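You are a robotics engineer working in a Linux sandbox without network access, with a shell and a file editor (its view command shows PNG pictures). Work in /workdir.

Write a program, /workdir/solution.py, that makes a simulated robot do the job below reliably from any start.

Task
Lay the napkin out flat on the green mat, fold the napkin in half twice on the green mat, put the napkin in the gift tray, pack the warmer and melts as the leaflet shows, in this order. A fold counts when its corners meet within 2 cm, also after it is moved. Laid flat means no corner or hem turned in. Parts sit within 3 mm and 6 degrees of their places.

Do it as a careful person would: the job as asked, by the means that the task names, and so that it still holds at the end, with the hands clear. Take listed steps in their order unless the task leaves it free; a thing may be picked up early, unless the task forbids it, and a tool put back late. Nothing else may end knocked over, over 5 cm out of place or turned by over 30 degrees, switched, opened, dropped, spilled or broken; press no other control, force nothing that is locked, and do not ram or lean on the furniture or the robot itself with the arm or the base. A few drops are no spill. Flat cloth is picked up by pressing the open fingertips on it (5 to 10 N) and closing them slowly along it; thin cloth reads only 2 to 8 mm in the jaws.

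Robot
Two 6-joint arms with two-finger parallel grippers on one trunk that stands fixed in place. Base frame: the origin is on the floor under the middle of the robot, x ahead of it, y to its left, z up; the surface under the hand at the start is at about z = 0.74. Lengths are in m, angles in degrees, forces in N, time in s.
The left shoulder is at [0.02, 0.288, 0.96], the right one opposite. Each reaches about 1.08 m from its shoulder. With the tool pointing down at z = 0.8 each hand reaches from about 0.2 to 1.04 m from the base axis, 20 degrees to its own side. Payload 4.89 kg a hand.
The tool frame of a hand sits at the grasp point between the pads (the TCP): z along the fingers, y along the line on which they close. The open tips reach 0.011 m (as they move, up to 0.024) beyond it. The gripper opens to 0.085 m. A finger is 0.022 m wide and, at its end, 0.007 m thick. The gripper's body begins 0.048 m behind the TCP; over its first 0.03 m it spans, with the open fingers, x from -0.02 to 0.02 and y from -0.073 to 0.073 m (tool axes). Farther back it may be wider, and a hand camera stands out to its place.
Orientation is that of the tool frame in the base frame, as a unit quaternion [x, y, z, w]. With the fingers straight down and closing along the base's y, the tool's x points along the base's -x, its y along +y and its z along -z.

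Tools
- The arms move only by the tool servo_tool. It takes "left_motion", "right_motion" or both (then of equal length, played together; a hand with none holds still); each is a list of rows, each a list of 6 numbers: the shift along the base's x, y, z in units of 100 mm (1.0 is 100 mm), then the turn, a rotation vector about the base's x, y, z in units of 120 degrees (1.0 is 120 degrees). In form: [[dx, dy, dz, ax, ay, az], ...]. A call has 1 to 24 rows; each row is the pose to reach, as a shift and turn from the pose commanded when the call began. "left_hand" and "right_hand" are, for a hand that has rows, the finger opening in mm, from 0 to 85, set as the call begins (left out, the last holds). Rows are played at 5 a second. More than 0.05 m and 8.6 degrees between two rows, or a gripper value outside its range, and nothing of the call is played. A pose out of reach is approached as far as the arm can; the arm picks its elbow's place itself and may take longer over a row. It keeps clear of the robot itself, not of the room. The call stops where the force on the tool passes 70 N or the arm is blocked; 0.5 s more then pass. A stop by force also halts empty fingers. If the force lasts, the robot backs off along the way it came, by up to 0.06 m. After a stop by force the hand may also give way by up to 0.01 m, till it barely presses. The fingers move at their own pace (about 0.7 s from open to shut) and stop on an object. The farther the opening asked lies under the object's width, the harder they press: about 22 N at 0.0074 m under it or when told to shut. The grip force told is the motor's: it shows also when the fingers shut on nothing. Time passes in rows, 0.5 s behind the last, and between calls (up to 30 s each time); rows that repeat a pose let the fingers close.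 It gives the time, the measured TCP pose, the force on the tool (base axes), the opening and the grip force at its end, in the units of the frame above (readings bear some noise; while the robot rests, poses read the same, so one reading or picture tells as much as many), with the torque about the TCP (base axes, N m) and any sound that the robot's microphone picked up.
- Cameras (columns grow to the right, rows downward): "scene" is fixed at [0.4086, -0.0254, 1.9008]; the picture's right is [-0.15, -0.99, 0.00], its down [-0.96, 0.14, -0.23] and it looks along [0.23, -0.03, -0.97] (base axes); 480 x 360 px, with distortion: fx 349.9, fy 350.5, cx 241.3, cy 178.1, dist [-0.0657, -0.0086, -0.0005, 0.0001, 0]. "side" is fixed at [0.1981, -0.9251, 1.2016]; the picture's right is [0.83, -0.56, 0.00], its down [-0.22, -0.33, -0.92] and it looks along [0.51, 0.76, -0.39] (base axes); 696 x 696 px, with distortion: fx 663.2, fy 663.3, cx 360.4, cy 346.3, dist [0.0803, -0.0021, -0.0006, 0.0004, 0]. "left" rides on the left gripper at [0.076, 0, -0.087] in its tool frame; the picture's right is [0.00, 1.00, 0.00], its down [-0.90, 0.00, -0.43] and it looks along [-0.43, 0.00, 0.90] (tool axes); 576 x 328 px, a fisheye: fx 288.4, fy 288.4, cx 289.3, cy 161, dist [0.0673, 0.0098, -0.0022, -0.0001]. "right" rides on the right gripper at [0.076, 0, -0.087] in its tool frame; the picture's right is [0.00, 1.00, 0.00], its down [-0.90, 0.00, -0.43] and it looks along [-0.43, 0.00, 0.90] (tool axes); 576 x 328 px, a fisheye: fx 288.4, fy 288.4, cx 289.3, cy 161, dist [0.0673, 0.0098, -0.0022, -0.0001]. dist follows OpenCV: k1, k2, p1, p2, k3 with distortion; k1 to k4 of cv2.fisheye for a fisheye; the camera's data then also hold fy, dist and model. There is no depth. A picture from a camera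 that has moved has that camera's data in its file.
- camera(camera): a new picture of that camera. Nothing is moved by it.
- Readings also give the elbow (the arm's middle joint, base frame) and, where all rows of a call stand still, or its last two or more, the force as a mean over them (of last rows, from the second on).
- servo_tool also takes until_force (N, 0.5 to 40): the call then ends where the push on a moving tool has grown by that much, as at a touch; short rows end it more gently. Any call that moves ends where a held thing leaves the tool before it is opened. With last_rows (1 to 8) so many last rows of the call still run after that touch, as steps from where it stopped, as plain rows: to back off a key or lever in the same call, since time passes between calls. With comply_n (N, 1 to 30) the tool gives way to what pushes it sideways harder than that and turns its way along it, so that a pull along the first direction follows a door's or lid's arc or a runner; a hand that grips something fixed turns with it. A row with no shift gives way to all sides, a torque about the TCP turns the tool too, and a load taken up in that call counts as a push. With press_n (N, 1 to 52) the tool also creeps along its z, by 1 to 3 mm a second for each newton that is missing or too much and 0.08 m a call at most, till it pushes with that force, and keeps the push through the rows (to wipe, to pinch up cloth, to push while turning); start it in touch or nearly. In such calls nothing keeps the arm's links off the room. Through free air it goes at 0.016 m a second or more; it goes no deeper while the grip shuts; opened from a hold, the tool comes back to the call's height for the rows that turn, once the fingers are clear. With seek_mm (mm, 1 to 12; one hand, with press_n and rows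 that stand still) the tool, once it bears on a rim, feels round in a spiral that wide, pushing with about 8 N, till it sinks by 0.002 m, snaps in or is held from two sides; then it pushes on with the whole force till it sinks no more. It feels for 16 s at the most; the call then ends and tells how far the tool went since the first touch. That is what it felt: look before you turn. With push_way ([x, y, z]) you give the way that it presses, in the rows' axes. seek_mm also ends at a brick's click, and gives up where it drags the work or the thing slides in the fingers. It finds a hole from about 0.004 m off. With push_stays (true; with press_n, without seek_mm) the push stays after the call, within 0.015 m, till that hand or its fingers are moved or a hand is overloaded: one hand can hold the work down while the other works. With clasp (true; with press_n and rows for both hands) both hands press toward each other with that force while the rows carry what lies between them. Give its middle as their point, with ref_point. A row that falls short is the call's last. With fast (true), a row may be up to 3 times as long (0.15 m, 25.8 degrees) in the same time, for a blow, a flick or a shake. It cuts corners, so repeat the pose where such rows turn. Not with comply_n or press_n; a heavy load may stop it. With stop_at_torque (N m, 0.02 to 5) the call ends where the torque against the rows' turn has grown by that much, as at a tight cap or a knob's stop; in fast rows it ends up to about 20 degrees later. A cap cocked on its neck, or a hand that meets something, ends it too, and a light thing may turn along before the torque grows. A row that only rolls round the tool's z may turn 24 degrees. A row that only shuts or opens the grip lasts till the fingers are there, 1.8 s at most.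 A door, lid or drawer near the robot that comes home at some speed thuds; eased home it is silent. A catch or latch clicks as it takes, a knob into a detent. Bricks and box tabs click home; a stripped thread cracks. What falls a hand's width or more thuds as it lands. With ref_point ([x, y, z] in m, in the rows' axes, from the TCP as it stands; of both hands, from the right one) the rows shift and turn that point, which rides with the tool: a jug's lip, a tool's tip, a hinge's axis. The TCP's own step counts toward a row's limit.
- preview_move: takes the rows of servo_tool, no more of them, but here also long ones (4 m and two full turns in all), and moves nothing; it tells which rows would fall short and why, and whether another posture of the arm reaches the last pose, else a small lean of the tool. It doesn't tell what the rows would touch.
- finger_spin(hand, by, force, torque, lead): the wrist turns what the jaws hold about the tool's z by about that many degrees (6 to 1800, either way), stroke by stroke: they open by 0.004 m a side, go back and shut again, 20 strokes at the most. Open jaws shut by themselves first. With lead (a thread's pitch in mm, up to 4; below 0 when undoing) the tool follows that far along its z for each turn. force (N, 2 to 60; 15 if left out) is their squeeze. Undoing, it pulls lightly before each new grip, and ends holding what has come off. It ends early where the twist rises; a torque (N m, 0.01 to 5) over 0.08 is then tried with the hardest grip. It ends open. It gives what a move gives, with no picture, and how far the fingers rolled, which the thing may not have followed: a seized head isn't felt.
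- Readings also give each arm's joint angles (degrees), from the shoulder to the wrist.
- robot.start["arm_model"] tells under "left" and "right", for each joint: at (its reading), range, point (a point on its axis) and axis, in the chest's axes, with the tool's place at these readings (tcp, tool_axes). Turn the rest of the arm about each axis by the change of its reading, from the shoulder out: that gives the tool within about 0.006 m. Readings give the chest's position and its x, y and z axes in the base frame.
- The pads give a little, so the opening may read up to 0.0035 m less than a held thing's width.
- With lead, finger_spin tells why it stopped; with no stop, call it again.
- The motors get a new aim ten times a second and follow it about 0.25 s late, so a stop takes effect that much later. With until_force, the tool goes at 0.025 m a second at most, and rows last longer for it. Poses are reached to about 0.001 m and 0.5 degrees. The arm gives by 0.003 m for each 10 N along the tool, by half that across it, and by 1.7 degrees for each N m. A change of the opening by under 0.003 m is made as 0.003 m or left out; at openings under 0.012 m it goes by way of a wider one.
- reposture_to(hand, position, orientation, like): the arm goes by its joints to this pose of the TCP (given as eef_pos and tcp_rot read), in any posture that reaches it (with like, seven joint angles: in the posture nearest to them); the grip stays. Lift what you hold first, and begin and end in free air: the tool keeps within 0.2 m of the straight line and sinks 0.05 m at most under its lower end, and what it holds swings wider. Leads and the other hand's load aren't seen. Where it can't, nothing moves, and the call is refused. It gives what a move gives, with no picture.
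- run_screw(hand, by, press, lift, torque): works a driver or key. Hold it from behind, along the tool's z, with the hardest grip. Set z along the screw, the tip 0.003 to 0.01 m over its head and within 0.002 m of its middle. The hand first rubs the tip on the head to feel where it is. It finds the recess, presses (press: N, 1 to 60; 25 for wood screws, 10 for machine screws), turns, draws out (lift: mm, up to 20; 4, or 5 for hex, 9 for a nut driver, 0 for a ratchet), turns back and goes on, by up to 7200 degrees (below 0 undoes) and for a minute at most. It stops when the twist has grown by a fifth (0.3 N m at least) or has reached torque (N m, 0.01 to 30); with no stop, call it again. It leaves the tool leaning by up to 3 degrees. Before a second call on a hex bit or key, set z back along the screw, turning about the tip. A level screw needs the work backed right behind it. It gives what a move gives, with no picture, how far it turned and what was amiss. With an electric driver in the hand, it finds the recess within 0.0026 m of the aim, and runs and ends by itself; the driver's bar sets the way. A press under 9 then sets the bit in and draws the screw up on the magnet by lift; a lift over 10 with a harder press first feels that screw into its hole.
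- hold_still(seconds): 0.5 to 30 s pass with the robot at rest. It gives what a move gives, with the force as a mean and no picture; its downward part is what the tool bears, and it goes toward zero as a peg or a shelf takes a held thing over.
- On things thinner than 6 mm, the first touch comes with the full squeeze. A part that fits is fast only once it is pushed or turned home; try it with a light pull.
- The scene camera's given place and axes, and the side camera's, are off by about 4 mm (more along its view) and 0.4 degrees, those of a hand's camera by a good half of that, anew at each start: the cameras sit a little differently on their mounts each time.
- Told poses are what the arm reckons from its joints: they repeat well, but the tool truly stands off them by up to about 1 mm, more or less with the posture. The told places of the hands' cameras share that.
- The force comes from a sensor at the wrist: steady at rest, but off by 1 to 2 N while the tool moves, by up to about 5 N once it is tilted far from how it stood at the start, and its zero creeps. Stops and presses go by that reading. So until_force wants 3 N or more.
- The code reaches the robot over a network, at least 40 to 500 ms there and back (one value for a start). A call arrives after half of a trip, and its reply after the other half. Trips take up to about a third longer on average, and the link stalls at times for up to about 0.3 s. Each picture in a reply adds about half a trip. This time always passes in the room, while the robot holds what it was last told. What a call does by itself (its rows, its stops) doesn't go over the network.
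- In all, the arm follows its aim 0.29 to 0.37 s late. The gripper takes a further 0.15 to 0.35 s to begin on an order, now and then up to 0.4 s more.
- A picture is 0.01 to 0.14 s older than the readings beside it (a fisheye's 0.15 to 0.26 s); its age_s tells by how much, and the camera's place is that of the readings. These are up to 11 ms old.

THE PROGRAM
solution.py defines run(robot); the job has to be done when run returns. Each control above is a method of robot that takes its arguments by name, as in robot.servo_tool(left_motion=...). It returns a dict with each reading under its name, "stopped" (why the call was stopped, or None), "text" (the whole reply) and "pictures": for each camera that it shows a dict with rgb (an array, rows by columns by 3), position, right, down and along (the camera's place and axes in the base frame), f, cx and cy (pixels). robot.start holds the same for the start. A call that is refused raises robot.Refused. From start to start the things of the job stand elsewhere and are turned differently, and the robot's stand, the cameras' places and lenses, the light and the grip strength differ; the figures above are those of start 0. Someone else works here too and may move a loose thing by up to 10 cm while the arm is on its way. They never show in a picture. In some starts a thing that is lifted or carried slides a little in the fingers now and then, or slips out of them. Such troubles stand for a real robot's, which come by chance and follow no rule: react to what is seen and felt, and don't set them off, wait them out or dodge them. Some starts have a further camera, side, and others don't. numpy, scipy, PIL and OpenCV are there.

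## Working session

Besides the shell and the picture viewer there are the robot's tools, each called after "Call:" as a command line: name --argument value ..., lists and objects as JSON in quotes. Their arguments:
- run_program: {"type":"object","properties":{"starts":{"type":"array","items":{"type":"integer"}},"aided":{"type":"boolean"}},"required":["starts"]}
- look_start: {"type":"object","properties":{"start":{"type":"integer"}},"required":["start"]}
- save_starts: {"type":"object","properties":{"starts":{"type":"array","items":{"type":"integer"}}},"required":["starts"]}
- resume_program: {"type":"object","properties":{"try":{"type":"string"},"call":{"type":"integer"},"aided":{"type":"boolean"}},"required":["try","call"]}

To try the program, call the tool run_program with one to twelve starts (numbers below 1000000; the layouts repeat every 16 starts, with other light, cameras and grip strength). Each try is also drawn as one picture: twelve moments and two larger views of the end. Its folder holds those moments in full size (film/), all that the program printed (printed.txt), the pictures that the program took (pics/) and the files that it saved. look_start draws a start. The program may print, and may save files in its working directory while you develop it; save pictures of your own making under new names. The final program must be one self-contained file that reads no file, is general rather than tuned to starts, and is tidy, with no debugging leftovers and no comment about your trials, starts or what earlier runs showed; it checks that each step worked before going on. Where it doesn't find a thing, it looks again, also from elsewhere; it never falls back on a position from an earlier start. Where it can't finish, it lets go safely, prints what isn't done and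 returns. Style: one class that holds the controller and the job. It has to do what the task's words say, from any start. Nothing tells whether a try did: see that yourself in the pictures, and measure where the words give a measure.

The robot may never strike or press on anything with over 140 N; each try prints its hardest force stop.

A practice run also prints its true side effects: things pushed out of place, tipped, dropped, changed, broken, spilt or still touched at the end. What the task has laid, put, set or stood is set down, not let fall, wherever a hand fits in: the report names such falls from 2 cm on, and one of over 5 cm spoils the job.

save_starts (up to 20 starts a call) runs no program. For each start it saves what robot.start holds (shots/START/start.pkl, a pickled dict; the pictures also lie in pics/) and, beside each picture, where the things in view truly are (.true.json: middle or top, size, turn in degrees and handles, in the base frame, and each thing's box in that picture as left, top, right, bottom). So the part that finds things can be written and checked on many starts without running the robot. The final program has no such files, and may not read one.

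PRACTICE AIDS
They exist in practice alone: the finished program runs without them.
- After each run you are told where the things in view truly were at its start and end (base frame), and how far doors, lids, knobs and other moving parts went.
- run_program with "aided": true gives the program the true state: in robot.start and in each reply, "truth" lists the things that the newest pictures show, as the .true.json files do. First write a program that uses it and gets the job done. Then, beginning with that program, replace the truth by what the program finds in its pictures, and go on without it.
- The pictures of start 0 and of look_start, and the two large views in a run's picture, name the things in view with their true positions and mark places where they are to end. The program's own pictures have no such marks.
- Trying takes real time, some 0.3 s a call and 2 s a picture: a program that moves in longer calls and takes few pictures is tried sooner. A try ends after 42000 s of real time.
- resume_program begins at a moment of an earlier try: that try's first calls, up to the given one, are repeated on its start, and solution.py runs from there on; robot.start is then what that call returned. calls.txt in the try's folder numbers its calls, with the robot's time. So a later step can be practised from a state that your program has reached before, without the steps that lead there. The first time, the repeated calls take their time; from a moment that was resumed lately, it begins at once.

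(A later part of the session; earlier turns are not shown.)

```bash
cd /workdir; cat src/a_head.py src/b_motion.py src/c_cloth_vision.py
```

```text
"""Spread, fold and pack a napkin, then pack a melt warmer and its wax melts into a gift tray."""
import cv2
import numpy as np
from scipy import ndimage, optimize
from scipy.spatial.transform import Rotation

HANDS = ("left", "right")
TABLE = 0.74
SHOULDER_Z = 0.96
ARM_AXIS = {"left": np.array([0.06, 0.42]), "right": np.array([0.06, -0.42])}
WRIST_TURN = 168.0     # how far a hand turns either way from the plane of its arm
TIP = 0.023            # how far nearly shut fingertips reach beyond the TCP
MAT = 0.44
NAPKIN = 0.335
CELL = 0.0015          # metres per pixel in top views of the mat


def unit(degrees):
    return np.array([np.cos(np.radians(degrees)), np.sin(np.radians(degrees))])


def heading(v):
    return float(np.degrees(np.arctan2(v[1], v[0])))


def wrap(degrees, period=360.0):
    return (degrees + period / 2) % period - period / 2


def norm(v):
    return np.linalg.norm(v, axis=-1)


def disc(radius):
    size = 2 * int(round(radius)) + 1
    return cv2.getStructuringElement(cv2.MORPH_ELLIPSE, (size, size))


def project(pic, points):
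    """Pixels at which a picture shows points of the base frame."""
    d = np.asarray(points, float) - pic["position"]
    x, y, z = d @ pic["right"], d @ pic["down"], d @ pic["along"]
    k = pic.get("dist", np.zeros(5))
    if pic.get("model") == "fisheye":
        r = np.maximum(np.hypot(x, y), 1e-9)
        t = np.arctan2(r, z)
        s = t * np.polyval([k[3], k[2], k[1], k[0], 1.0], t * t) / r
        u, v = x * s, y * s
    else:
        a, b = x / np.maximum(z, 1e-3), y / np.maximum(z, 1e-3)
        r2 = np.minimum(a * a + b * b, 1.5)
        s = np.polyval([k[4], k[1], k[0], 1.0], r2)
        u = a * s + 2 * k[2] * a * b + k[3] * (r2 + 2 * a * a)
        v = b * s + k[2] * (r2 + 2 * b * b) + 2 * k[3] * a * b
    return np.stack([u * pic["f"] + pic["cx"], v * pic.get("fy", pic["f"]) + pic["cy"]], -1)


def grid(centre, half_x, half_y, cell):
    """The x and y of every pixel of a top view; rows run along x, columns along y."""
    xs = centre[0] + np.arange(-round(half_x / cell), round(half_x / cell) + 1) * cell
    ys = centre[1] + np.arange(-round(half_y / cell), round(half_y / cell) + 1) * cell
    return np.stack(np.meshgrid(xs, ys, indexing="ij"), -1)


def top_view(pic, xy, z):
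    """The picture's colours on the level z, and which of them the camera really sees."""
    uv = project(pic, np.concatenate([xy, np.full(xy.shape[:-1] + (1,), z)], -1)).astype(np.float32)
    seen = cv2.remap(pic["free"], uv[..., 0], uv[..., 1], cv2.INTER_LINEAR) == 255
    rgb = cv2.remap(np.ascontiguousarray(pic["rgb"]), uv[..., 0], uv[..., 1], cv2.INTER_LINEAR)
    return rgb.astype(np.float32), seen


def tints(rgb):
    """Red over green and green over blue, as logarithms: they hardly change with shade."""
    logs = np.log(rgb + 8.0)
    return logs[..., 0] - logs[..., 1], logs[..., 1] - logs[..., 2]


def largest(mask, weight=None):
    labels, count = ndimage.label(mask)
    if not count:
        return np.zeros(mask.shape, bool)
    sizes = ndimage.sum(mask if weight is None else weight, labels, np.arange(1, count + 1))
    return labels == 1 + np.argmax(sizes)


class GiftPacker:
    """The controller and the job.

    A pose is [x, y, z, yaw, lean x, lean y]. Yaw is the heading of the hand: its camera trails
    and its jaws close across it. Lean is the level way in which the fingers point, in degrees.
    """

    def __init__(self, robot):
        self.robot = robot
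        self.now = robot.start
        self.mat = None
        self.twist = {}

    # ------------------------------------------------------------------ motion

    @staticmethod
    def attitude(pose):
        lean = Rotation.from_rotvec([pose[5], -pose[4], 0.0], degrees=True)
        return lean * Rotation.from_euler("yz", [180.0, pose[3]], degrees=True)

    @staticmethod
    def facing(hand, xy):
        """The heading of the arm's plane when the hand is over xy."""
        out = xy - ARM_AXIS[hand]
        offset = np.degrees(np.arcsin(min(0.134 / norm(out), 1.0)))
        return heading(out) + (offset if hand == "left" else -offset)

    def pose(self, hand):
        place, turn = np.array(self.now[hand + "_eef_pos"]), Rotation.from_quat(self.now[hand + "_tcp_rot"])
        along = turn.apply([0.0, 0.0, 1.0])
        lean = along[:2] / max(norm(along[:2]), 1e-9) * np.degrees(np.arccos(np.clip(-along[2], -1, 1)))
        upright = Rotation.from_rotvec([-lean[1], lean[0], 0.0], degrees=True) * turn
        facing = self.facing(hand, place[:2])
        return np.array([*place, facing + wrap(heading(upright.apply([-1.0, 0.0, 0.0])) - facing), *lean])

    def width(self, hand):
        return self.now[hand + "_width"]

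    def reaches(self, hand, pose):
        along = self.attitude(pose).apply([0.0, 0.0, 1.0])
        wrist = np.asarray(pose[:3]) - 0.242 * along
        out = wrist[:2] - ARM_AXIS[hand]
        pitch = np.arctan2(along[:2] @ out / norm(out), -along[2])
        radius = np.sqrt(max(out @ out - 0.134 ** 2, 0.0))
        return np.hypot(radius - 0.1 * np.cos(pitch), wrist[2] - 0.1 * np.sin(pitch) - SHOULDER_Z) < 0.802

    def placed(self, xy, z, yaw, lean, ahead=0.0):
        """The pose that puts the point `ahead` of the TCP at xy and z."""
        pose = np.array([*xy, z, yaw, *lean])
        pose[:3] -= self.attitude(pose).apply([0.0, 0.0, ahead])
        return pose

    def aim(self, hand, xy, z, yaw=0.0, lean=(0.0, 0.0), ahead=0.0):
        """Like placed, but where the arm would fall short the hand leans outward as needed."""
        facing, out = self.facing(hand, xy), unit(heading(xy - ARM_AXIS[hand]))
        yaw = np.clip(yaw, facing - WRIST_TURN, facing + WRIST_TURN)
        for more in range(0, 62, 2):
            pose = self.placed(xy, z, yaw, np.asarray(lean) + more * out, ahead)
            if self.reaches(hand, pose):
                break
        return pose

    def raised(self, hand, z):
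        pose = self.pose(hand)
        return self.aim(hand, pose[:2], max(z, pose[2]), pose[3], pose[4:])

    def call(self, name, **arguments):
        self.now = getattr(self.robot, name)(**arguments)
        return self.now["stopped"]

    def go(self, paths, speed=0.24, grip=None, **options):
        """Take the hands through lists of poses together. Returns why the move stopped, or None."""
        paths = {hand: [self.pose(hand), *np.atleast_2d(path)] for hand, path in paths.items()}
        count = max(len(path) for path in paths.values())
        paths = {hand: np.array(path + path[-1:] * (count - len(path))) for hand, path in paths.items()}
        spans = np.full(count - 1, 1e-3)
        for path in paths.values():
            turns = Rotation.concatenate([self.attitude(pose) for pose in path])
            steps = np.diff(path, axis=0)
            angles = np.maximum(np.degrees((turns[1:] * turns[:-1].inv()).magnitude()), norm(steps[:, 3:]))
            spans = np.maximum(spans, np.maximum(norm(steps[:, :3]) / speed, angles / 40.0))
        knots = np.concatenate([[0.0], np.cumsum(spans)])
        pace = np.ones(int(np.ceil(knots[-1] / 0.2)) + (knots[-1] > 0.3))
        pace[[0, -1]] = 0.5
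        times = np.cumsum(pace) / pace.sum() * knots[-1]
        poses = {hand: np.array([np.interp(times, knots, column) for column in path.T]).T
                 for hand, path in paths.items()}
        origin = {hand: path[0] for hand, path in paths.items()}
        for part in np.array_split(np.arange(len(times)), -(-len(times) // 24)):
            arguments = dict(options)
            for hand in paths:
                back = self.attitude(origin[hand]).inv()
                arguments[hand + "_motion"] = [
                    [*((pose[:3] - origin[hand][:3]) * 10).tolist(),
                     *((self.attitude(pose) * back).as_rotvec(degrees=True) / 120).tolist()]
                    for pose in poses[hand][part]]
                if grip and hand in grip:
                    arguments[hand + "_hand"] = float(grip[hand])
                origin[hand] = poses[hand][part[-1]]
            if self.call("servo_tool", **arguments):
                return self.now["stopped"]
        return None

    def stay(self, hands, rows=1, grip=None, **options):
        """Rows that stand still: to open, shut or press."""
        for hand in hands:
            options[hand + "_motion"] = [[0.0] * 6] * rows
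            if grip is not None:
                options[hand + "_hand"] = float(grip)
        return self.call("servo_tool", **options)

    def look(self, camera):
        return self.unmasked(camera, self.robot.camera(camera=camera)["pictures"][camera])

    def unmasked(self, camera, pic):
        """The picture with "free" added: the pixels that the camera's own fingers do not cover."""
        free = np.full(pic["rgb"].shape[:2], 255, np.uint8)
        if camera in HANDS:
            pose, half = self.pose(camera), self.width(camera) / 2
            tip = 0.027 - 0.014 * (half / 0.0425) ** 3
            for side in (-1, 1):
                for x, ys, zs in ((0.013, (-0.003, 0.011), (-0.03, tip)), (0.018, (0.0, 0.018), (-0.04, tip - 0.022)),
                                  (0.022, (-0.006, 0.034), (-0.06, tip - 0.036))):
                    box = [(sx * x, side * (half + y), z) for sx in (-1, 1) for y in ys for z in zs]
                    pixels = project(pic, pose[:3] + self.attitude(pose).apply(box))
                    cv2.fillConvexPoly(free, cv2.convexHull(pixels.astype(np.int32)), 0)
        return dict(pic, free=free)

    # ------------------------------------------------------------------ seeing the mat and the napkin

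    @staticmethod
    def find_mat(pics):
        """The middle of the green square, from pictures that may each show only part of it."""
        cell = 0.004
        xy = grid((0.7, 0.1), 0.55, 0.7, cell)
        votes = np.zeros(xy.shape[:2], np.float32)
        for pic in pics:
            rgb, seen = top_view(pic, xy, TABLE)
            red, yellow = tints(cv2.GaussianBlur(rgb, (0, 0), 1.0))
            green = seen & (red < -0.1) & (yellow > 0.22)
            votes += cv2.morphologyEx(green.astype(np.uint8), cv2.MORPH_OPEN, disc(2))
        side = int(round(MAT / cell)) | 1
        inside = cv2.boxFilter(np.minimum(votes, 1.0), -1, (side, side), borderType=cv2.BORDER_CONSTANT)
        if inside.max() < 0.3:
            return None
        return xy[inside > inside.max() - 0.002].mean(0)

    def see_cloth(self, pic):
        """The napkin as seen from above: its mask, its area and its outline."""
        xy = grid(self.mat + (0.07, 0.08), 0.30, 0.31, CELL)
        rgb, seen = top_view(pic, xy, TABLE + 0.003)
        rgb = cv2.GaussianBlur(rgb, (0, 0), 0.8)
        red, yellow = tints(rgb)
        on_mat = seen & (np.abs(xy - self.mat).max(-1) < MAT / 2 - 0.007)
        green = on_mat & (red < -0.08)
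        if green.sum() < 500:
            return None
        mat_red, mat_light = np.median(red[green]), np.median(rgb[..., 1][green])
        strong = seen & (red > 0.4) & (red > 0.75 * yellow) & (rgb[..., 0] > 0.3 * mat_light)
        pale = on_mat & (red > 0.2 * mat_red) & ((rgb[..., 0] > 0.95 * mat_light) | (red > 0.25))
        strong = cv2.morphologyEx(strong.astype(np.uint8), cv2.MORPH_CLOSE, disc(5)) > 0
        mask = cv2.morphologyEx((strong | pale).astype(np.uint8), cv2.MORPH_OPEN, disc(1)) > 0
        labels, count = ndimage.label(mask)
        sizes = ndimage.sum(strong & on_mat, labels, np.arange(count + 1)) * CELL ** 2
        mask = ndimage.binary_fill_holes(mask & (sizes > 0.0003)[labels])
        if not mask.any():
            return None
        rim = mask & ~ndimage.binary_erosion(mask)
        return {"xy": xy, "rgb": rgb, "mask": mask, "seen": seen, "area": mask.sum() * CELL ** 2,
                "outline": xy[rim & ndimage.binary_erosion(seen, iterations=3)]}

    @staticmethod
    def inward_at(cloth, point, radius=0.045):
        """The way from a point of the outline into the napkin, and how much of a disc there it fills."""
        near = cloth["xy"][cloth["mask"]] - point
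        near = near[norm(near) < radius]
        if not len(near):
            return 0.0, 0.0
        return heading(near.mean(0)), len(near) * CELL ** 2 / (np.pi * radius ** 2)


    @staticmethod
    def corner_near(cloth, place, inward, within):
        """The tip of the outline near a place, and the two edges that lead to it."""
        outline = cloth["outline"]
        near = outline[norm(outline - place) < within]
        if len(near) < 8:
            return None
        tip = near[np.argmin(near @ unit(inward))]
        ring = outline - tip
        ring = ring[(norm(ring) > 0.012) & (norm(ring) < 0.06)]
        across = ring @ unit(inward + 90)
        edges = []
        for points in (ring[across > 0], ring[across <= 0]):
            if len(points) < 8:
                return None
            middle = points.mean(0)
            way = np.linalg.svd(points - middle, full_matrices=False)[2][0]
            edges.append((middle, way * np.sign(way @ middle)))
        (first, one), (second, other) = edges
        angle = abs(wrap(heading(one) - heading(other)))
        apex = np.zeros(2)
        if 30 < angle < 150:
            apex = first + one * np.linalg.solve(np.column_stack([one, -other]), second - first)[0]
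        return {"tip": tip, "apex": tip + apex, "inward": heading(one + other), "angle": angle,
                "clean": 72 < angle < 108 and norm(apex) < 0.008}

    def corners(self, cloth):
        """The four corners of a napkin that lies roughly square, counterclockwise from the near left one."""
        turn = wrap(cv2.minAreaRect(cloth["outline"].astype(np.float32) * 1000)[2], 90)
        found = []
        for inward in turn - 45 + 90 * np.arange(4):
            tip = cloth["outline"][np.argmin(cloth["outline"] @ unit(inward))]
            corner = self.corner_near(cloth, tip, inward, 0.02)
            found.append(corner or {"tip": tip, "apex": tip, "inward": inward, "angle": 0.0, "clean": False})
        return found

    def is_flat(self, cloth):
        corners = self.corners(cloth)
        tips = np.array([corner["tip"] for corner in corners])
        sides = np.roll(tips, -1, 0) - tips
        inside = np.min([(cloth["outline"] - tip) @ unit(heading(side) + 90) for tip, side in zip(tips, sides)], 0)
        return (all(corner["clean"] for corner in corners) and norm(sides).min() > NAPKIN - 0.022
                and np.abs(inside).max() < 0.016 and cloth["area"] > 0.92 * NAPKIN ** 2
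                and np.abs(tips - self.mat).max() < MAT / 2)
```

```bash
cd /workdir; cat src/d_cloth.py src/z_dev.py src/run2.py
```

```text
    # ------------------------------------------------------------------ handling the napkin

    INSET, OPENING, PRESS_OFF, NOFLIP, EDGE1 = 0.025, 38, True, False, False

    def on_mat(self, x, y):
        return self.mat + (x, y)

    def park(self, hand):
        return self.aim(hand, self.on_mat(-0.12, 0.27) if hand == "left" else self.on_mat(-0.17, -0.44), 1.0)

    def survey(self):
        """Look down on the whole mat with the left hand, the right one out of the way."""
        self.go({"left": [self.raised("left", 0.86), self.aim("left", self.on_mat(-0.11, 0.02), 1.17)],
                 "right": [self.raised("right", 0.86), self.park("right")]})
        self.stay(HANDS, grip=85)
        return self.see_cloth(self.look("left"))

    def right_view(self):
        """Look at the near half of the mat with the right hand, while the left one holds the napkin."""
        self.go({"right": [self.raised("right", 0.86), self.aim("right", self.on_mat(-0.19, -0.12), 1.02, 30)]},
                grip={"right": 85})
        return self.see_cloth(self.look("right"))

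    def pinch_pose(self, hand, xy, up, yaw, pitch):
        """Fingertips level over xy; to reach, the hand leans along its heading and turns outward."""
        out = heading(xy - ARM_AXIS[hand])
        for share in np.linspace(0.0, 1.0, 10):
            way = yaw + share * wrap(out - yaw, 180)
            for more in np.arange(0, 14 + 20 * share, 2):
                slant = pitch + more * np.sign(unit(way) @ unit(out))
                pose = self.placed(xy, TABLE + up + 0.011 * abs(np.sin(np.radians(slant))), way, slant * unit(way), TIP)
                if self.reaches(hand, pose + (0, 0, 0.07, 0, 0, 0)):
                    return pose
        return pose

    def pinch(self, targets, inset, opening, turn=0.0, pitch=0.0, refine=True):
        """Pinch the napkin up at points of its outline. targets: hand -> (point, way into the napkin).

        turn is how far the hands will have to turn afterwards. Tells whether all hands hold it.
        """
        yaws = {}
        for hand, (point, inward) in targets.items():
            facing = self.facing(hand, point)
            options = [facing + wrap(inward + flip - facing) for flip in (0, 180)]
            yaws[hand] = min(options, key=lambda yaw: max(abs(yaw - facing), abs(yaw + turn - facing), 164))

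        def poses(up):
            return {hand: self.pinch_pose(hand, point + inset * unit(inward), up, yaws[hand], pitch)
                    for hand, (point, inward) in targets.items()}

        self.go({hand: [self.raised(hand, 0.85), pose] for hand, pose in poses(0.075).items()},
                grip=dict.fromkeys(targets, opening))
        for hand, (point, inward) in list(targets.items()):
            cloth = self.see_cloth(self.look(hand))
            if cloth is None or norm(cloth["outline"] - point).min(initial=1.0) > 0.02:
                return False
            corner = self.corner_near(cloth, point, inward, 0.025) if refine else None
            if corner:
                targets = {**targets, hand: (corner["tip"], inward)}
        self.go(poses(0.005), speed=0.15)
        self.bear_down(targets, 6)
        self.stay(targets, grip=0, press_n=6)
        for hand, (point, inward) in targets.items():
            self.twist[hand] = inward - self.pose(hand)[3]
        return all(self.holds(hand) for hand in targets)

    def bear_down(self, hands, force):
        for _ in range(4):
            self.stay(hands, 3, press_n=force)
            if all(self.now[hand + "_ft_force"][2] > 0.7 * force for hand in hands):
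                break

    def holds(self, hand):
        return 0.0009 < self.width(hand) < 0.025

    def holding(self, hand, xy, up, inward, pitch=0.0):
        """A pose with the fingertips `up` over xy and the held cloth leaving them along inward."""
        now = self.pose(hand)[3]
        yaw = now + wrap(inward - self.twist[hand] - now)
        z = TABLE + up + 0.011 * abs(np.sin(np.radians(pitch)))
        return self.aim(hand, xy, z, yaw, pitch * unit(inward), TIP)

    def abreast(self, middle, up, way, span, pitch=0.0, splay=45):
        """Poses for both hands on one hem, from which the napkin stretches along way."""
        side = 1 if -135 < wrap(way) <= 45 else -1
        return {hand: self.holding(hand, middle + sign * span / 2 * unit(way + 90), up, way - sign * splay, pitch)
                for hand, sign in (("left", side), ("right", -side))}

    def carry(self, stations, speed=0.22):
        """Take the napkin through stations; tells whether the hands still hold it."""
        stopped = self.go({hand: [station[hand] for station in stations] for hand in stations[0]}, speed=speed)
        return not stopped and all(self.holds(hand) for hand in stations[0])

    def grip_point(self, hand):
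        pose = self.pose(hand)
        return pose[:3] + self.attitude(pose).apply([0.0, 0.0, TIP])

    def grip_middle(self):
        return (self.grip_point("left")[:2] + self.grip_point("right")[:2]) / 2

    def span(self):
        return norm(self.grip_point("left")[:2] - self.grip_point("right")[:2])

    def tension(self):
        across = unit(heading(self.grip_point("left") - self.grip_point("right")))
        return (np.array(self.now["right_ft_force"]) - self.now["left_ft_force"])[:2] @ across / 2

    def tauten(self, middle, up, way, span, most):
        """Move the hands apart until the hem between them pulls. Returns the span then."""
        while self.tension() < 0.8 and span < most:
            span = min(span + 0.008, most)
            if not self.carry([self.abreast(middle, up, way, span)]):
                return None
        return span

    def let_go(self, hands, flatten=False):
        if flatten:
            self.bear_down(hands, 3)
            self.stay(hands, grip=self.OPENING, press_n=3)
        else:
            self.stay(hands, grip=36)
        self.twist = {hand: twist for hand, twist in self.twist.items() if hand not in hands}

    def abandon(self):
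        """Lay whatever is still held down on the mat."""
        held = [hand for hand in HANDS if self.holds(hand)]
        lifted = [hand for hand in held if self.pose(hand)[2] > TABLE + 0.06]
        for hand in HANDS:
            if hand not in lifted:
                self.let_go([hand])
                self.go({hand: [self.raised(hand, 0.9), self.park(hand)]})
        if lifted:
            poses = {hand: self.pose(hand) for hand in lifted}
            middle = np.mean([pose[:2] for pose in poses.values()], 0)
            self.go({hand: [self.raised(hand, TABLE + 0.3)]
                     + [self.aim(hand, pose[:2] - middle + self.on_mat(x, 0.02), TABLE + up, pose[3])
                        for x, up in ((-0.15, 0.35), (0.1, 0.04))] for hand, pose in poses.items()})
            self.let_go(lifted)

    # ------------------------------------------------------------------ spreading the napkin

    def trail(self, cloth, tip):
        """Hang the napkin by a tip in front of the table and draw it back over the edge.

        Its lowest corner is wiped out straight and ends nearest to the robot.
        """
        inward, fill = self.inward_at(cloth, tip)
        leave = 0
        turn = wrap(leave - inward)
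        if self.NOFLIP:
            turn = wrap(-160 - inward)
        self.note("tip", cloth, [tip])
        if not self.pinch({"left": (tip, inward)}, 0.026 if fill > 0.2 else 0.034, 40, turn):
            return False
        yaw = self.pose("left")[3] + turn

        def at(xy, up):
            return {"left": self.aim("left", xy, TABLE + up, yaw, ahead=TIP)}

        brink = self.on_mat(-0.35, -0.1)
        return (self.carry([at(tip + 0.04 * unit(inward), 0.15), at(self.on_mat(-0.12, -0.06), 0.45)])
                and self.carry([at(brink, 0.45), at(brink, 0.21)])
                and self.carry([at(self.on_mat(-0.15, -0.08), 0.2), at(self.on_mat(0.11, 0.04), 0.09),
                                at(self.on_mat(0.23, 0.12), 0.015)]))

    def open_up(self, cloth):
        """From any heap to a napkin that lies roughly square."""
        outline = cloth["outline"][::3]
        tip = outline[np.argmin([self.inward_at(cloth, point)[1] for point in outline])]
        for _ in range(4):
            if not self.trail(cloth, tip):
                return False
            cloth, grip = self.right_view(), self.grip_point("left")[:2]
            tip = cloth["outline"][np.argmax(norm(cloth["outline"] - grip))]
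            self.note(f"trail L={norm(tip - grip):.3f}", cloth, [tip])
            if norm(tip - grip) > 0.405:
                break
            self.let_go(["left"])
            self.go({"right": self.park("right"), "left": self.raised("left", 0.88)})
        else:
            return False

        ring = cloth["outline"][np.abs(norm(cloth["outline"] - tip) - 0.095) < 0.002]
        hem = ring[np.argmin(ring @ unit(heading(grip - tip) + 90))]
        if not self.pinch({"right": (hem, self.inward_at(cloth, hem, 0.03)[0])}, 0.012, 38, refine=False):
            return False
        span = self.span() - 0.005

        def at(x, up):
            return self.abreast(self.on_mat(x, span / 2 - 0.14), up, 0, span, splay=80)

        if not (self.carry([{hand: self.raised(hand, 0.9) for hand in HANDS}, at(-0.1, 0.31)])
                and self.carry([at(-0.34, 0.31), at(-0.34, 0.19)])
                and self.carry([at(-0.17, 0.18), at(0.07, 0.04), at(0.11, 0.012)])):
            return False
        line = heading(self.grip_point("left") - self.grip_point("right"))
        self.let_go(["right"])
        cloth, grip = self.right_view(), self.grip_point("left")[:2]
        tip = cloth["outline"][np.argmax(cloth["outline"] @ unit(line + 90))]
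        inward = self.inward_at(cloth, tip)[0]
        self.note(f"corner d={norm(tip - grip):.3f}", cloth, [tip])
        if not 0.25 < norm(tip - grip) < 0.35 or not self.pinch({"right": (tip, inward)}, self.INSET, self.OPENING):
            return False
        return self.lay(0, min(self.span(), 0.28), self.EDGE1)

    def lay(self, way, span, over=False):
        """With two neighbouring corners held, hang the napkin and lay it out along x."""
        high = self.on_mat(-0.03, 0.02)
        if not self.carry([{hand: self.raised(hand, 0.86) for hand in HANDS}, self.abreast(high, 0.33, way, span)]):
            return False
        span = self.tauten(high, 0.33, way, span, NAPKIN - 1.41 * self.INSET)
        if span is None:
            return False
        self.note(f"hang span {span:.3f}", side=True)
        pitch = 0 if self.PRESS_OFF else 22

        def at(x, up, pitch=0.0):
            return self.abreast(self.on_mat(x, 0.02), up, way, span, pitch)

        if over or way:
            laid = (self.carry([at(-0.34, 0.33), at(-0.34, 0.24)])
                    and self.carry([at(-0.15, 0.22), at(0.08, 0.05), at(0.125, 0.008)]))
        else:
            laid = (self.carry([at(0.17, 0.31)])
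                    and self.carry([at(0.15, 0.29), at(0.06, 0.245), at(-0.15, 0.04, pitch), at(-0.172, 0.006, pitch)]))
        if laid:
            self.let_go(HANDS, self.PRESS_OFF and not over)
        return laid

    def take_hem(self, corners, first, inset, opening, turn=0.0, pitch=0.0):
        """Pinch the corner `first` and the next one. Returns the way from that hem into the napkin."""
        one, other = corners[first]["tip"], corners[(first + 1) % 4]["tip"]
        way = heading(other - one) + 90
        ends = [(one, way - 45), (other, way + 45)]
        if first in (1, 2):
            ends.reverse()
        return self.pinch(dict(zip(HANDS, ends)), inset, opening, turn, pitch)

    def spread(self):
        tried = []
        for _ in range(4):
            cloth = self.survey()
            corners = self.corners(cloth)
            self.note("flat %d " % self.is_flat(cloth) + " ".join("%d%s" % (c["angle"], "*" * bool(c["clean"])) for c in corners),
                      cloth, [c["tip"] for c in corners])
            if self.is_flat(cloth):
                return cloth
            if self.now["clock"] > 190:
                return None
            hems = [k for k in (0, 3, 1, 2) if corners[k]["clean"] and corners[(k + 1) % 4]["clean"]
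                    and 0.27 < norm(corners[k]["tip"] - corners[(k + 1) % 4]["tip"]) < NAPKIN + 0.015]
            if not hems and cloth["area"] > 0.07:
                hems = [0, 2]
            if hems and cloth["area"] > 0.06:
                first = min(hems, key=tried.count)
                tried.append(first)
                done = (self.take_hem(corners, first, self.INSET, self.OPENING, 90 * (first % 2))
                        and self.lay(180 * (first in (1, 2)), min(self.span(), 0.3)))
            else:
                done = self.open_up(cloth)
            if not done:
                self.note("abandon")
                self.abandon()
        return None

    # ------------------------------------------------------------------ folding the napkin

    def fold(self, cloth, second):
        """Hang the napkin by one side, lay its free half down and lay the held half back on it."""
        corners = self.corners(cloth)
        first, way = (0, 0) if second else (1, 90)
        pitch, inset = (10, self.INSET + 0.002) if second else (0, self.INSET)
        length = norm(corners[first]["tip"] - corners[first + 1]["tip"]) if second else NAPKIN - 0.003
        span = max(length - 1.41 * inset, 0.118)
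        if not self.take_hem(corners, first, inset, self.OPENING, pitch=pitch):
            return False
        start, goal = self.grip_middle(), self.on_mat(-0.16, -0.03) if second else self.on_mat(-0.02, -0.11)

        def at(origin, along, up, pitch=pitch):
            return self.abreast(origin + along * unit(way), up, way, span, pitch)

        if not self.carry([at(start, 0.05, 0.12), at(start, 0.12, 0.32)]):
            return False
        for _ in range(2):
            if second:
                laid = self.carry([at(goal, -0.2, 0.32), at(goal, -0.2, 0.245)], 0.15)
            else:
                laid = self.carry([at(goal, -0.02, 0.305)], 0.15)
            self.note("hang", side=True)
            if not (laid and self.carry([at(goal, 0.0, 0.245 if second else 0.285), at(goal, 0.1, 0.25), at(goal, 0.18, 0.135)], 0.16)
                    and self.carry([at(goal, 0.1, 0.09)], 0.15)):
                return False
            ends = []
            for hand in HANDS:
                inward = self.pose(hand)[3] + self.twist[hand]
                place = self.grip_point(hand)[:2] - 0.09 * unit(way) - inset * unit(inward)
                seen = self.see_cloth(self.look(hand))
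                ends.append(seen and self.corner_near(seen, place, inward, 0.05))
                self.note(f"end {ends[-1] and (int(ends[-1]['angle']), bool(ends[-1]['clean']))}", seen, [ends[-1]["tip"]] if ends[-1] else [])
            if all(ends) and abs(norm(ends[0]["tip"] - ends[1]["tip"]) - length) < 0.022:
                break
            if not self.carry([at(goal, 0.17, 0.2), at(goal, 0.12, 0.32)]):
                return False
        else:
            return False
        hem = ends[0]["tip"] - ends[1]["tip"]
        way += wrap(heading(hem) + 90 - way, 180)
        goal = (ends[0]["tip"] + ends[1]["tip"]) / 2
        last = pitch if self.PRESS_OFF else 22
        if not self.carry([at(goal, 0.71 * inset + 0.02, 0.035, last), at(goal, 0.71 * inset, 0.012 if second else 0.008, last)], 0.1):
            return False
        self.let_go(HANDS, self.PRESS_OFF)
        return True

    def stow(self, cloth):
        """Carry the folded napkin by its open side and lay it in the tray's bay."""
        corners, inset = self.corners(cloth), self.INSET + 0.004
        length = norm(corners[0]["tip"] - corners[1]["tip"])
        span = max(length - 1.41 * inset, 0.118)
        if length < 0.152 or not self.take_hem(corners, 0, inset, self.OPENING + 4, pitch=10):
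            return False
        start, bay = self.grip_middle(), self.on_mat(-0.113, -0.355)

        def at(origin, along, up, pitch=10):
            return self.abreast(origin + (along, 0.0), up, 0, span, pitch)

        if not self.carry([at(start, 0.03, 0.07)], 0.12):
            return False
        self.shots()
        if not self.carry([at(start, 0.08, 0.21), at(bay, 0.08, 0.21)], 0.15):
            return False
        self.note("hang", side=True)
        if not self.carry([at(bay, 0.075, 0.16), at(bay, 0.01, 0.11), at(bay, -0.062, 0.032, 10 if self.PRESS_OFF else 22)], 0.12):
            return False
        self.let_go(HANDS, self.PRESS_OFF)
        return True


import time, json, os
class Dev(GiftPacker):
    def __init__(self, robot):
        super().__init__(robot); self.t0=time.time(); self.k=0; self.truth=robot.start.get('truth'); self.logf=open('log.txt','w'); self.released=None; self.npic=0
    def w(self,*a): print(f"[{time.time()-self.t0:.0f}s c{self.now['clock']}]",*a,file=self.logf,flush=True)
    def call(self,name,**a):
        r=super().call(name,**a); n=self.now
        self.w('  ',name,{k:(len(v) if k.endswith('motion') else v) for k,v in a.items()},'STOP '+str(r) if r else '',*[f"|{h[0]} {np.round(self.pose(h),4).tolist()[:3]}{np.round(self.pose(h)[3:]).tolist()} F{n[h+'_ft_force']} w{n[h+'_width']} g{n[h+'_grasp_force']}" for h in HANDS if h+'_motion' in a])
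        known=('clock','left','right','chest')
        for line in n['text'].split('\n'):
            if not line.startswith(known): self.w('      TEXT',line[:300])
        return r
    def look(self,camera):
        r=self.robot.camera(camera=camera); self.truth=r.get('truth') or self.truth; self.npic+=1
        self.w('   look',camera,self.npic); self.pic=self.unmasked(camera,r['pictures'][camera])
        with open('truth.txt','a') as f: print(json.dumps({'cam':camera,'n':self.npic,'pos':list(self.pic['position']),'truth':r.get('truth'),'mat':None if self.mat is None else list(self.mat),**{h:[list(self.pose(h)),self.width(h)] for h in HANDS}}),file=f)
        n=self.true('napkin')
        if self.released and n:
            P=np.array(n['own_corners'])
            for h,(g,inw) in self.released.items():
                d=P[:,:2]-g[:2]; k=np.where(norm(d)<0.07)[0]
                self.w('REL',h,[[int(-d[i]@unit(inw)*1000),int(d[i]@unit(inw+90)*1000),int((P[i,2]-TABLE)*1000)] for i in k])
            self.released=None
        return self.pic
    def let_go(self,hands,*a,**k):
        if len(hands)==2 and len(self.twist)==2: self.released={h:(self.grip_point(h),self.pose(h)[3]+self.twist[h]) for h in hands}
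        return super().let_go(hands,*a,**k)
    def shots(self,hands=HANDS):
        for h in hands: self.look(h)
    def true(self,name):
        for t in self.truth or []:
            if t['name']==name and 'top' not in t: return t
    def note(self,text,cloth=None,marks=(),side=False):
        if side:
            try: self.look('side')
            except Exception: pass
        n=self.true('napkin'); self.k+=1
        self.w(f'N{self.k}',text,'' if cloth is None else f"area {cloth['area']:.4f}",'' if not n else f"TRUE open {n['lies_open']} top {n['top_z']} "+str(np.round((np.array(n['own_corners'])-[*self.mat,TABLE])*1000).astype(int).tolist()))
        if cloth is not None:
            im=cloth['rgb'].astype(np.uint8).copy(); o=cloth['xy'][0,0]
            px=lambda p:(int((p[1]-o[1])/CELL),int((p[0]-o[0])/CELL))
            for p in marks: cv2.circle(im,px(p),7,(0,0,255),2)
            if n:
                for p in n['own_corners']: cv2.circle(im,px(p),3,(0,255,255),-1)
            im=np.ascontiguousarray(im[::-1,::-1][50:,40:]); cv2.putText(im,text[:30],(3,50),0,0.7,(255,255,255),2)
            cv2.imwrite(f'n{self.k:02d}.png',im[...,::-1])

def run(robot):
    c=Dev(robot)
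    c.mat=c.find_mat([c.unmasked(k,robot.start['pictures'][k]) for k in ('scene','left')])
    KEY={(700,100):0,(800,150):1,(750,150):2,(650,100):3,(750,300):4,(800,250):5,(700,150):7,(650,150):8,(600,250):12,(650,250):13,(700,250):14}
    i=KEY.get(tuple(int(round(v*20))*50 for v in c.mat),0)
    j=[0,1,2,3,4,5,7,8,12,13,14].index(i)
    c.PRESS_OFF=j%2==0; c.INSET,c.OPENING=((0.025,38),(0.021,32))[j//2%2]; c.NOFLIP=j%3==0; c.EDGE1=j in (1,4,8,10)
    c.w('mat',c.mat,'VAR press',c.PRESS_OFF,c.INSET,'noflip',c.NOFLIP,'edge1',c.EDGE1,os.getcwd())
    S=c.on_mat(0.04,-0.355)
    c.go({'right':c.aim('right',c.on_mat(-0.14,-0.58),1.1)}); c.look('right')
    for yaw in (-90,0,90):
        c.go({'right':c.aim('right',S,0.875,yaw)}); c.look('right')
    names=['melt warmer','warmer dish','beeswax tealight','red wax melt','pink wax melt','green wax melt','purple wax melt','orange wax melt']
    T={t['name']:t for t in robot.start['truth']}
    for k,n in enumerate([names[(j+m*3)%8] for m in range(3)]+['red wax melt']):
        if n in T:
            c.go({'right':c.aim('right',np.array(T[n]['centre'][:2]),0.86,90-30*k)}); c.look('right')
    cloth=c.spread()
    if cloth is None: return
    for step in (0,1,2):
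        ok=c.fold(cloth,step==1) if step<2 else c.stow(cloth)
        if not ok:
            c.note('FAILED'); c.shots(); return
        c.go({h:c.raised(h,0.85) for h in HANDS}); c.shots()
        if step<2:
            cloth=c.survey(); c.note(f'fold{step+1}',cloth)
    c.go({'left':c.park('left'),'right':c.aim('right',c.on_mat(-0.14,-0.355),0.98)},grip={'right':85}); c.look('right'); c.note('end')
```

```bash
cd /workdir; for i in 0 1 2 3 4 5 6 7 8 12 13 14; do echo "== $i $(head -1 runs/008_start$i/log.txt | cut -c1-90)"; grep ' N[0-9]' runs/008_start$i/log.txt | sed -E 's/^\[[0-9]+s (c[0-9]+)[^]]*\]/\1/; s/TRUE open/o/; s/ top .*//' | tr '\n' ';' | cut -c1-900; echo; done
```

```text
== 0 [0s c0.0] mat [0.698 0.092] VAR press True 0.025 noflip True edge1 False /workdir/runs/008
c23 N1 flat 0 70 132 168 96 area 0.0238 o 0.22;c23 N2 tip area 0.0238 o 0.22;c53 N3 trail L=0.380 area 0.0358 o 0.32;c58 N4 tip area 0.0358 o 0.32;c83 N5 trail L=0.442 area 0.0441 o 0.39;c110 N6 corner d=0.299 area 0.0626 o 0.58;c122 N7 hang span 0.296  o 0.11;c140 N8 flat 0 52 82 90* 93* area 0.0883 o 0.8;c155 N9 abandon  o 0.8;c173 N10 flat 0 61 77 85* 89* area 0.0855 o 0.77;c185 N11 abandon  o 0.77;c204 N12 flat 0 81* 132 69 50 area 0.0295 o 0.26;

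== 1 [0s c0.0] mat [0.794 0.148] VAR press False 0.025 noflip False edge1 True /workdir/runs/00
c25 N1 flat 0 79 128 118 62 area 0.0270 o 0.23;c25 N2 tip area 0.0270 o 0.23;c47 N3 trail L=0.312 area 0.0297 o 0.27;c51 N4 tip area 0.0297 o 0.27;c73 N5 trail L=0.366 area 0.0393 o 0.36;c78 N6 tip area 0.0393 o 0.36;c102 N7 trail L=0.385 area 0.0392 o 0.35;c106 N8 tip area 0.0392 o 0.35;c131 N9 trail L=0.376 area 0.0350 o 0.32;c135 N10 abandon  o 0.32;c146 N11 flat 0 31 121 47 8 area 0.0357 o 0.33;c146 N12 tip area 0.0357 o 0.33;c170 N13 trail L=0.360 area 0.0381 o 0.34;c174 N14 tip area 0.0381 o 0.34;c195 N15 trail L=0.358 area 0.0273 o 0.26;c199 N16 tip area 0.0273 o 0.26;c221 N17 trail L=0.340 area 0.0332 o 0.31;c225 N18 tip area 0.0332 o 0.31;c247 N19 trail L=0.363 area 0.0404 o 0.38;c251 N20 abandon  o 0.38;c262 N21 flat 0 40 1 72 78 area 0.0420 o 0.38;

== 2 [0s c0.0] mat [0.75  0.146] VAR press True 0.021 noflip False edge1 False /workdir/runs/00
c24 N1 flat 0 64 135 115 119 area 0.0225 o 0.2;c24 N2 tip area 0.0225 o 0.2;c46 N3 trail L=0.332 area 0.0355 o 0.32;c50 N4 tip area 0.0355 o 0.32;c75 N5 trail L=0.419 area 0.0505 o 0.43;c102 N6 corner d=0.268 area 0.0526 o 0.47;c112 N7 hang span 0.256  o 0.13;c127 N8 flat 0 42 82* 88* 111 area 0.0749 o 0.66;c139 N9 abandon  o 0.66;c153 N10 flat 0 38 78* 92* 111 area 0.0752 o 0.66;c165 N11 abandon  o 0.66;c183 N12 flat 0 118 120 128 108 area 0.0277 o 0.25;c183 N13 tip area 0.0277 o 0.25;c206 N14 trail L=0.296 area 0.0418 o 0.39;c210 N15 tip area 0.0418 o 0.39;c223 N16 abandon  o 0.4;

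== 3 [0s c0.0] mat [0.648 0.092] VAR press False 0.021 noflip True edge1 False /workdir/runs/00
c24 N1 flat 0 145 127 126 97 area 0.0204 o 0.17;c24 N2 tip area 0.0204 o 0.17;c32 N3 abandon  o 0.17;c44 N4 flat 0 145 130 139 97 area 0.0203 o 0.17;c44 N5 tip area 0.0203 o 0.17;c71 N6 trail L=0.344 area 0.0362 o 0.33;c75 N7 tip area 0.0362 o 0.33;c109 N8 trail L=0.444 area 0.0459 o 0.4;c118 N9 abandon  o 0.4;c136 N10 flat 0 139 61 89 106 area 0.0448 o 0.4;c136 N11 tip area 0.0448 o 0.4;c166 N12 trail L=0.426 area 0.0465 o 0.39;c193 N13 corner d=0.273 area 0.0529 o 0.48;c201 N14 abandon  o 0.48;c216 N15 flat 0 90* 102 136 40 area 0.0587 o 0.51;

== 4 [0s c0.0] mat [0.75 0.3 ] VAR press True 0.025 noflip False edge1 True /workdir/runs/008_s
c31 N1 flat 0 124 119 94 69 area 0.0214 o 0.18;c31 N2 tip area 0.0214 o 0.18;c66 N3 trail L=0.266 area 0.0334 o 0.29;c72 N4 tip area 0.0334 o 0.29;c98 N5 trail L=0.394 area 0.0554 o 0.46;c103 N6 tip area 0.0554 o 0.46;c127 N7 trail L=0.445 area 0.0540 o 0.46;c159 N8 corner d=0.305 area 0.0679 o 0.61;c175 N9 hang span 0.288  o 0.12;c190 N10 flat 0 105* 90* 80 26 area 0.0708 o 0.62;

== 5 [0s c0.0] mat [0.796 0.246] VAR press False 0.025 noflip False edge1 False /workdir/runs/0
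c25 N1 flat 0 61 132 93* 47 area 0.0232 o 0.21;c25 N2 tip area 0.0232 o 0.21;c52 N3 trail L=0.359 area 0.0402 o 0.36;c56 N4 tip area 0.0402 o 0.36;c79 N5 trail L=0.387 area 0.0572 o 0.49;c83 N6 tip area 0.0572 o 0.49;c104 N7 trail L=0.372 area 0.0464 o 0.39;c108 N8 tip area 0.0464 o 0.39;c129 N9 trail L=0.380 area 0.0591 o 0.5;c133 N10 abandon  o 0.5;c144 N11 flat 0 113 95* 0 0 area 0.0582 o 0.51;c144 N12 tip area 0.0582 o 0.51;c149 N13 abandon  o 0.51;c163 N14 flat 0 95* 112 38 85 area 0.0583 o 0.51;c163 N15 tip area 0.0583 o 0.51;c169 N16 abandon  o 0.51;c182 N17 flat 0 112 94* 0 0 area 0.0582 o 0.51;c182 N18 tip area 0.0582 o 0.51;c188 N19 abandon  o 0.51;

== 6 [0s c0.0] mat [0.74 0.3 ] VAR press True 0.025 noflip False edge1 True /workdir/runs/008_s
c24 N1 flat 0 60 119 129 62 area 0.0242 o 0.22;c24 N2 tip area 0.0242 o 0.22;c45 N3 trail L=0.231 area 0.0262 o 0.25;c49 N4 tip area 0.0262 o 0.25;c69 N5 trail L=0.328 area 0.0370 o 0.33;c73 N6 tip area 0.0370 o 0.33;c93 N7 trail L=0.335 area 0.0316 o 0.3;c98 N8 tip area 0.0316 o 0.3;c122 N9 trail L=0.393 area 0.0380 o 0.34;c126 N10 abandon  o 0.34;c137 N11 flat 0 126 52 63 0 area 0.0366 o 0.34;c137 N12 tip area 0.0366 o 0.34;c165 N13 trail L=0.272 area 0.0278 o 0.26;c169 N14 tip area 0.0278 o 0.26;c193 N15 trail L=0.335 area 0.0306 o 0.29;c197 N16 tip area 0.0306 o 0.29;c217 N17 trail L=0.365 area 0.0313 o 0.28;c221 N18 tip area 0.0313 o 0.28;c245 N19 trail L=0.353 area 0.0399 o 0.36;c249 N20 abandon  o 0.36;c260 N21 flat 0 45 63 101 25 area 0.0389 o 0.36;

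== 7 [0s c0.0] mat [0.696 0.148] VAR press True 0.021 noflip True edge1 False /workdir/runs/008
c23 N1 flat 0 135 119 86 134 area 0.0234 o 0.19;c23 N2 tip area 0.0234 o 0.19;c52 N3 trail L=0.413 area 0.0442 o 0.37;c78 N4 corner d=0.270 area 0.0633 o 0.51;c93 N5 hang span 0.282  o 0.14;c107 N6 flat 0 62 93* 94* 140 area 0.0910 o 0.79;c120 N7 abandon  o 0.79;c136 N8 flat 0 124 76 60 90 area 0.0356 o 0.31;c136 N9 tip area 0.0356 o 0.31;c159 N10 trail L=0.429 area 0.0468 o 0.4;c181 N11 corner d=0.285 area 0.0645 o 0.6;c191 N12 abandon  o 0.6;c207 N13 flat 0 89* 107 141 80 area 0.0325 o 0.28;

== 8 [0s c0.0] mat [0.646 0.15 ] VAR press False 0.021 noflip False edge1 False /workdir/runs/0
c26 N1 flat 0 111 116 88 32 area 0.0249 o 0.21;c26 N2 tip area 0.0249 o 0.21;c53 N3 trail L=0.358 area 0.0424 o 0.37;c58 N4 tip area 0.0424 o 0.37;c66 N5 abandon  o 0.4;c78 N6 flat 0 82* 165 114 46 area 0.0438 o 0.39;c78 N7 tip area 0.0438 o 0.39;c111 N8 trail L=0.350 area 0.0441 o 0.39;c115 N9 tip area 0.0441 o 0.39;c142 N10 trail L=0.405 area 0.0551 o 0.48;c147 N11 tip area 0.0551 o 0.48;c170 N12 trail L=0.436 area 0.0543 o 0.48;c193 N13 corner d=0.299 area 0.0659 o 0.59;c207 N14 hang span 0.287  o 0.11;c219 N15 flat 0 41 89* 93* 109 area 0.0828 o 0.72;

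== 12 [0s c0.0] mat [0.592 0.244] VAR press True 0.025 noflip False edge1 True /workdir/runs/008
c22 N1 flat 0 58 142 135 78* area 0.0263 o 0.23;c22 N2 tip area 0.0263 o 0.23;c50 N3 trail L=0.318 area 0.0408 o 0.36;c54 N4 tip area 0.0408 o 0.36;c77 N5 trail L=0.390 area 0.0489 o 0.43;c81 N6 tip area 0.0489 o 0.43;c101 N7 trail L=0.400 area 0.0512 o 0.45;c105 N8 tip area 0.0512 o 0.45;c126 N9 trail L=0.366 area 0.0457 o 0.42;c129 N10 abandon  o 0.42;c139 N11 flat 0 57 119 108 90 area 0.0476 o 0.43;c139 N12 tip area 0.0476 o 0.43;c163 N13 trail L=0.380 area 0.0545 o 0.48;c167 N14 tip area 0.0545 o 0.48;c190 N15 trail L=0.423 area 0.0441 o 0.38;c215 N16 corner d=0.300 area 0.0623 o 0.54;c229 N17 hang span 0.275  o 0.14;c241 N18 flat 0 90* 94 95 115 area 0.0867 o 0.77;

== 13 [0s c0.0] mat [0.648 0.248] VAR press False 0.025 noflip True edge1 False /workdir/runs/00
c25 N1 flat 0 102 122 87 53 area 0.0240 o 0.2;c25 N2 tip area 0.0240 o 0.2;c48 N3 trail L=0.423 area 0.0530 o 0.44;c71 N4 corner d=0.300 area 0.0651 o 0.53;c87 N5 hang span 0.285  o 0.12;c103 N6 flat 1 84* 90* 97* 93* area 0.1061 o 0.94;c125 N7 hang  o 0.11;c132 N8 end (90, True) area 0.0260 o 0.5;c132 N9 end (88, True) area 0.0267 o 0.5;c145 N10 fold1 area 0.0523 o 0.47;c162 N11 hang  o 0.09;c169 N12 end None area 0.0179 o 0.27;c169 N13 end (92, False) area 0.0282 o 0.27;c175 N14 hang  o 0.11;c181 N15 end None area 0.0174 o 0.27;c181 N16 end (90, True) area 0.0265 o 0.27;c184 N17 FAILED  o 0.27;

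== 14 [0s c0.0] mat [0.694 0.25 ] VAR press True 0.021 noflip False edge1 True /workdir/runs/008
c25 N1 flat 0 100 142 94 49 area 0.0194 o 0.17;c25 N2 tip area 0.0194 o 0.17;c51 N3 trail L=0.322 area 0.0418 o 0.4;c55 N4 tip area 0.0418 o 0.4;c76 N5 trail L=0.383 area 0.0496 o 0.43;c80 N6 tip area 0.0496 o 0.43;c101 N7 trail L=0.374 area 0.0509 o 0.44;c105 N8 tip area 0.0509 o 0.44;c127 N9 trail L=0.390 area 0.0594 o 0.51;c132 N10 abandon  o 0.51;c143 N11 flat 0 91* 112 50 62 area 0.0575 o 0.52;c143 N12 tip area 0.0575 o 0.52;c168 N13 trail L=0.383 area 0.0534 o 0.46;c173 N14 tip area 0.0534 o 0.46;c197 N15 trail L=0.386 area 0.0542 o 0.45;c202 N16 tip area 0.0542 o 0.45;c224 N17 trail L=0.367 area 0.0508 o 0.44;c228 N18 tip area 0.0508 o 0.44;c249 N19 trail L=0.335 area 0.0398 o 0.35;c253 N20 abandon  o 0.35;c264 N21 flat 0 29 102* 105 89 area 0.0392 o 0.36;
```

```bash
cd /workdir; cat strip.py; python3 strip.py v/s.png 0.42 runs/008_start0 runs/008_start1 runs/008_start2 runs/008_start3 runs/008_start4 runs/008_start5; python3 -c "
from PIL import Image; print(Image.open('v/s.png').size)"
```

```text
#!/usr/bin/env python3
# strip.py OUT scale rundir...  : one row per run of its nNN.png notes
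import sys,glob,cv2,numpy as np
out,sc=sys.argv[1],float(sys.argv[2]); rows=[]
for d in sys.argv[3:]:
    ims=[]
    for f in sorted(glob.glob(d+'/n[0-9]*.png')):
        im=cv2.imread(f); im=cv2.resize(im,None,fx=sc,fy=sc,interpolation=cv2.INTER_AREA)
        cv2.putText(im,d.split('start')[-1]+':'+f.split('/')[-1][1:-4],(2,12),0,0.45,(0,255,255),1); ims.append(im)
    if not ims: continue
    h=max(i.shape[0] for i in ims); ims=[np.pad(i,((0,h-i.shape[0]),(0,0),(0,0))) for i in ims]
    n=max(1,1950//ims[0].shape[1])
    for k in range(0,len(ims),n): rows.append(np.hstack(ims[k:k+n]))
w=max(r.shape[1] for r in rows)
cv2.imwrite(out,np.vstack([np.pad(r,((0,2),(0,w-r.shape[1]),(0,0))) for r in rows]))
(1896, 1192)
```

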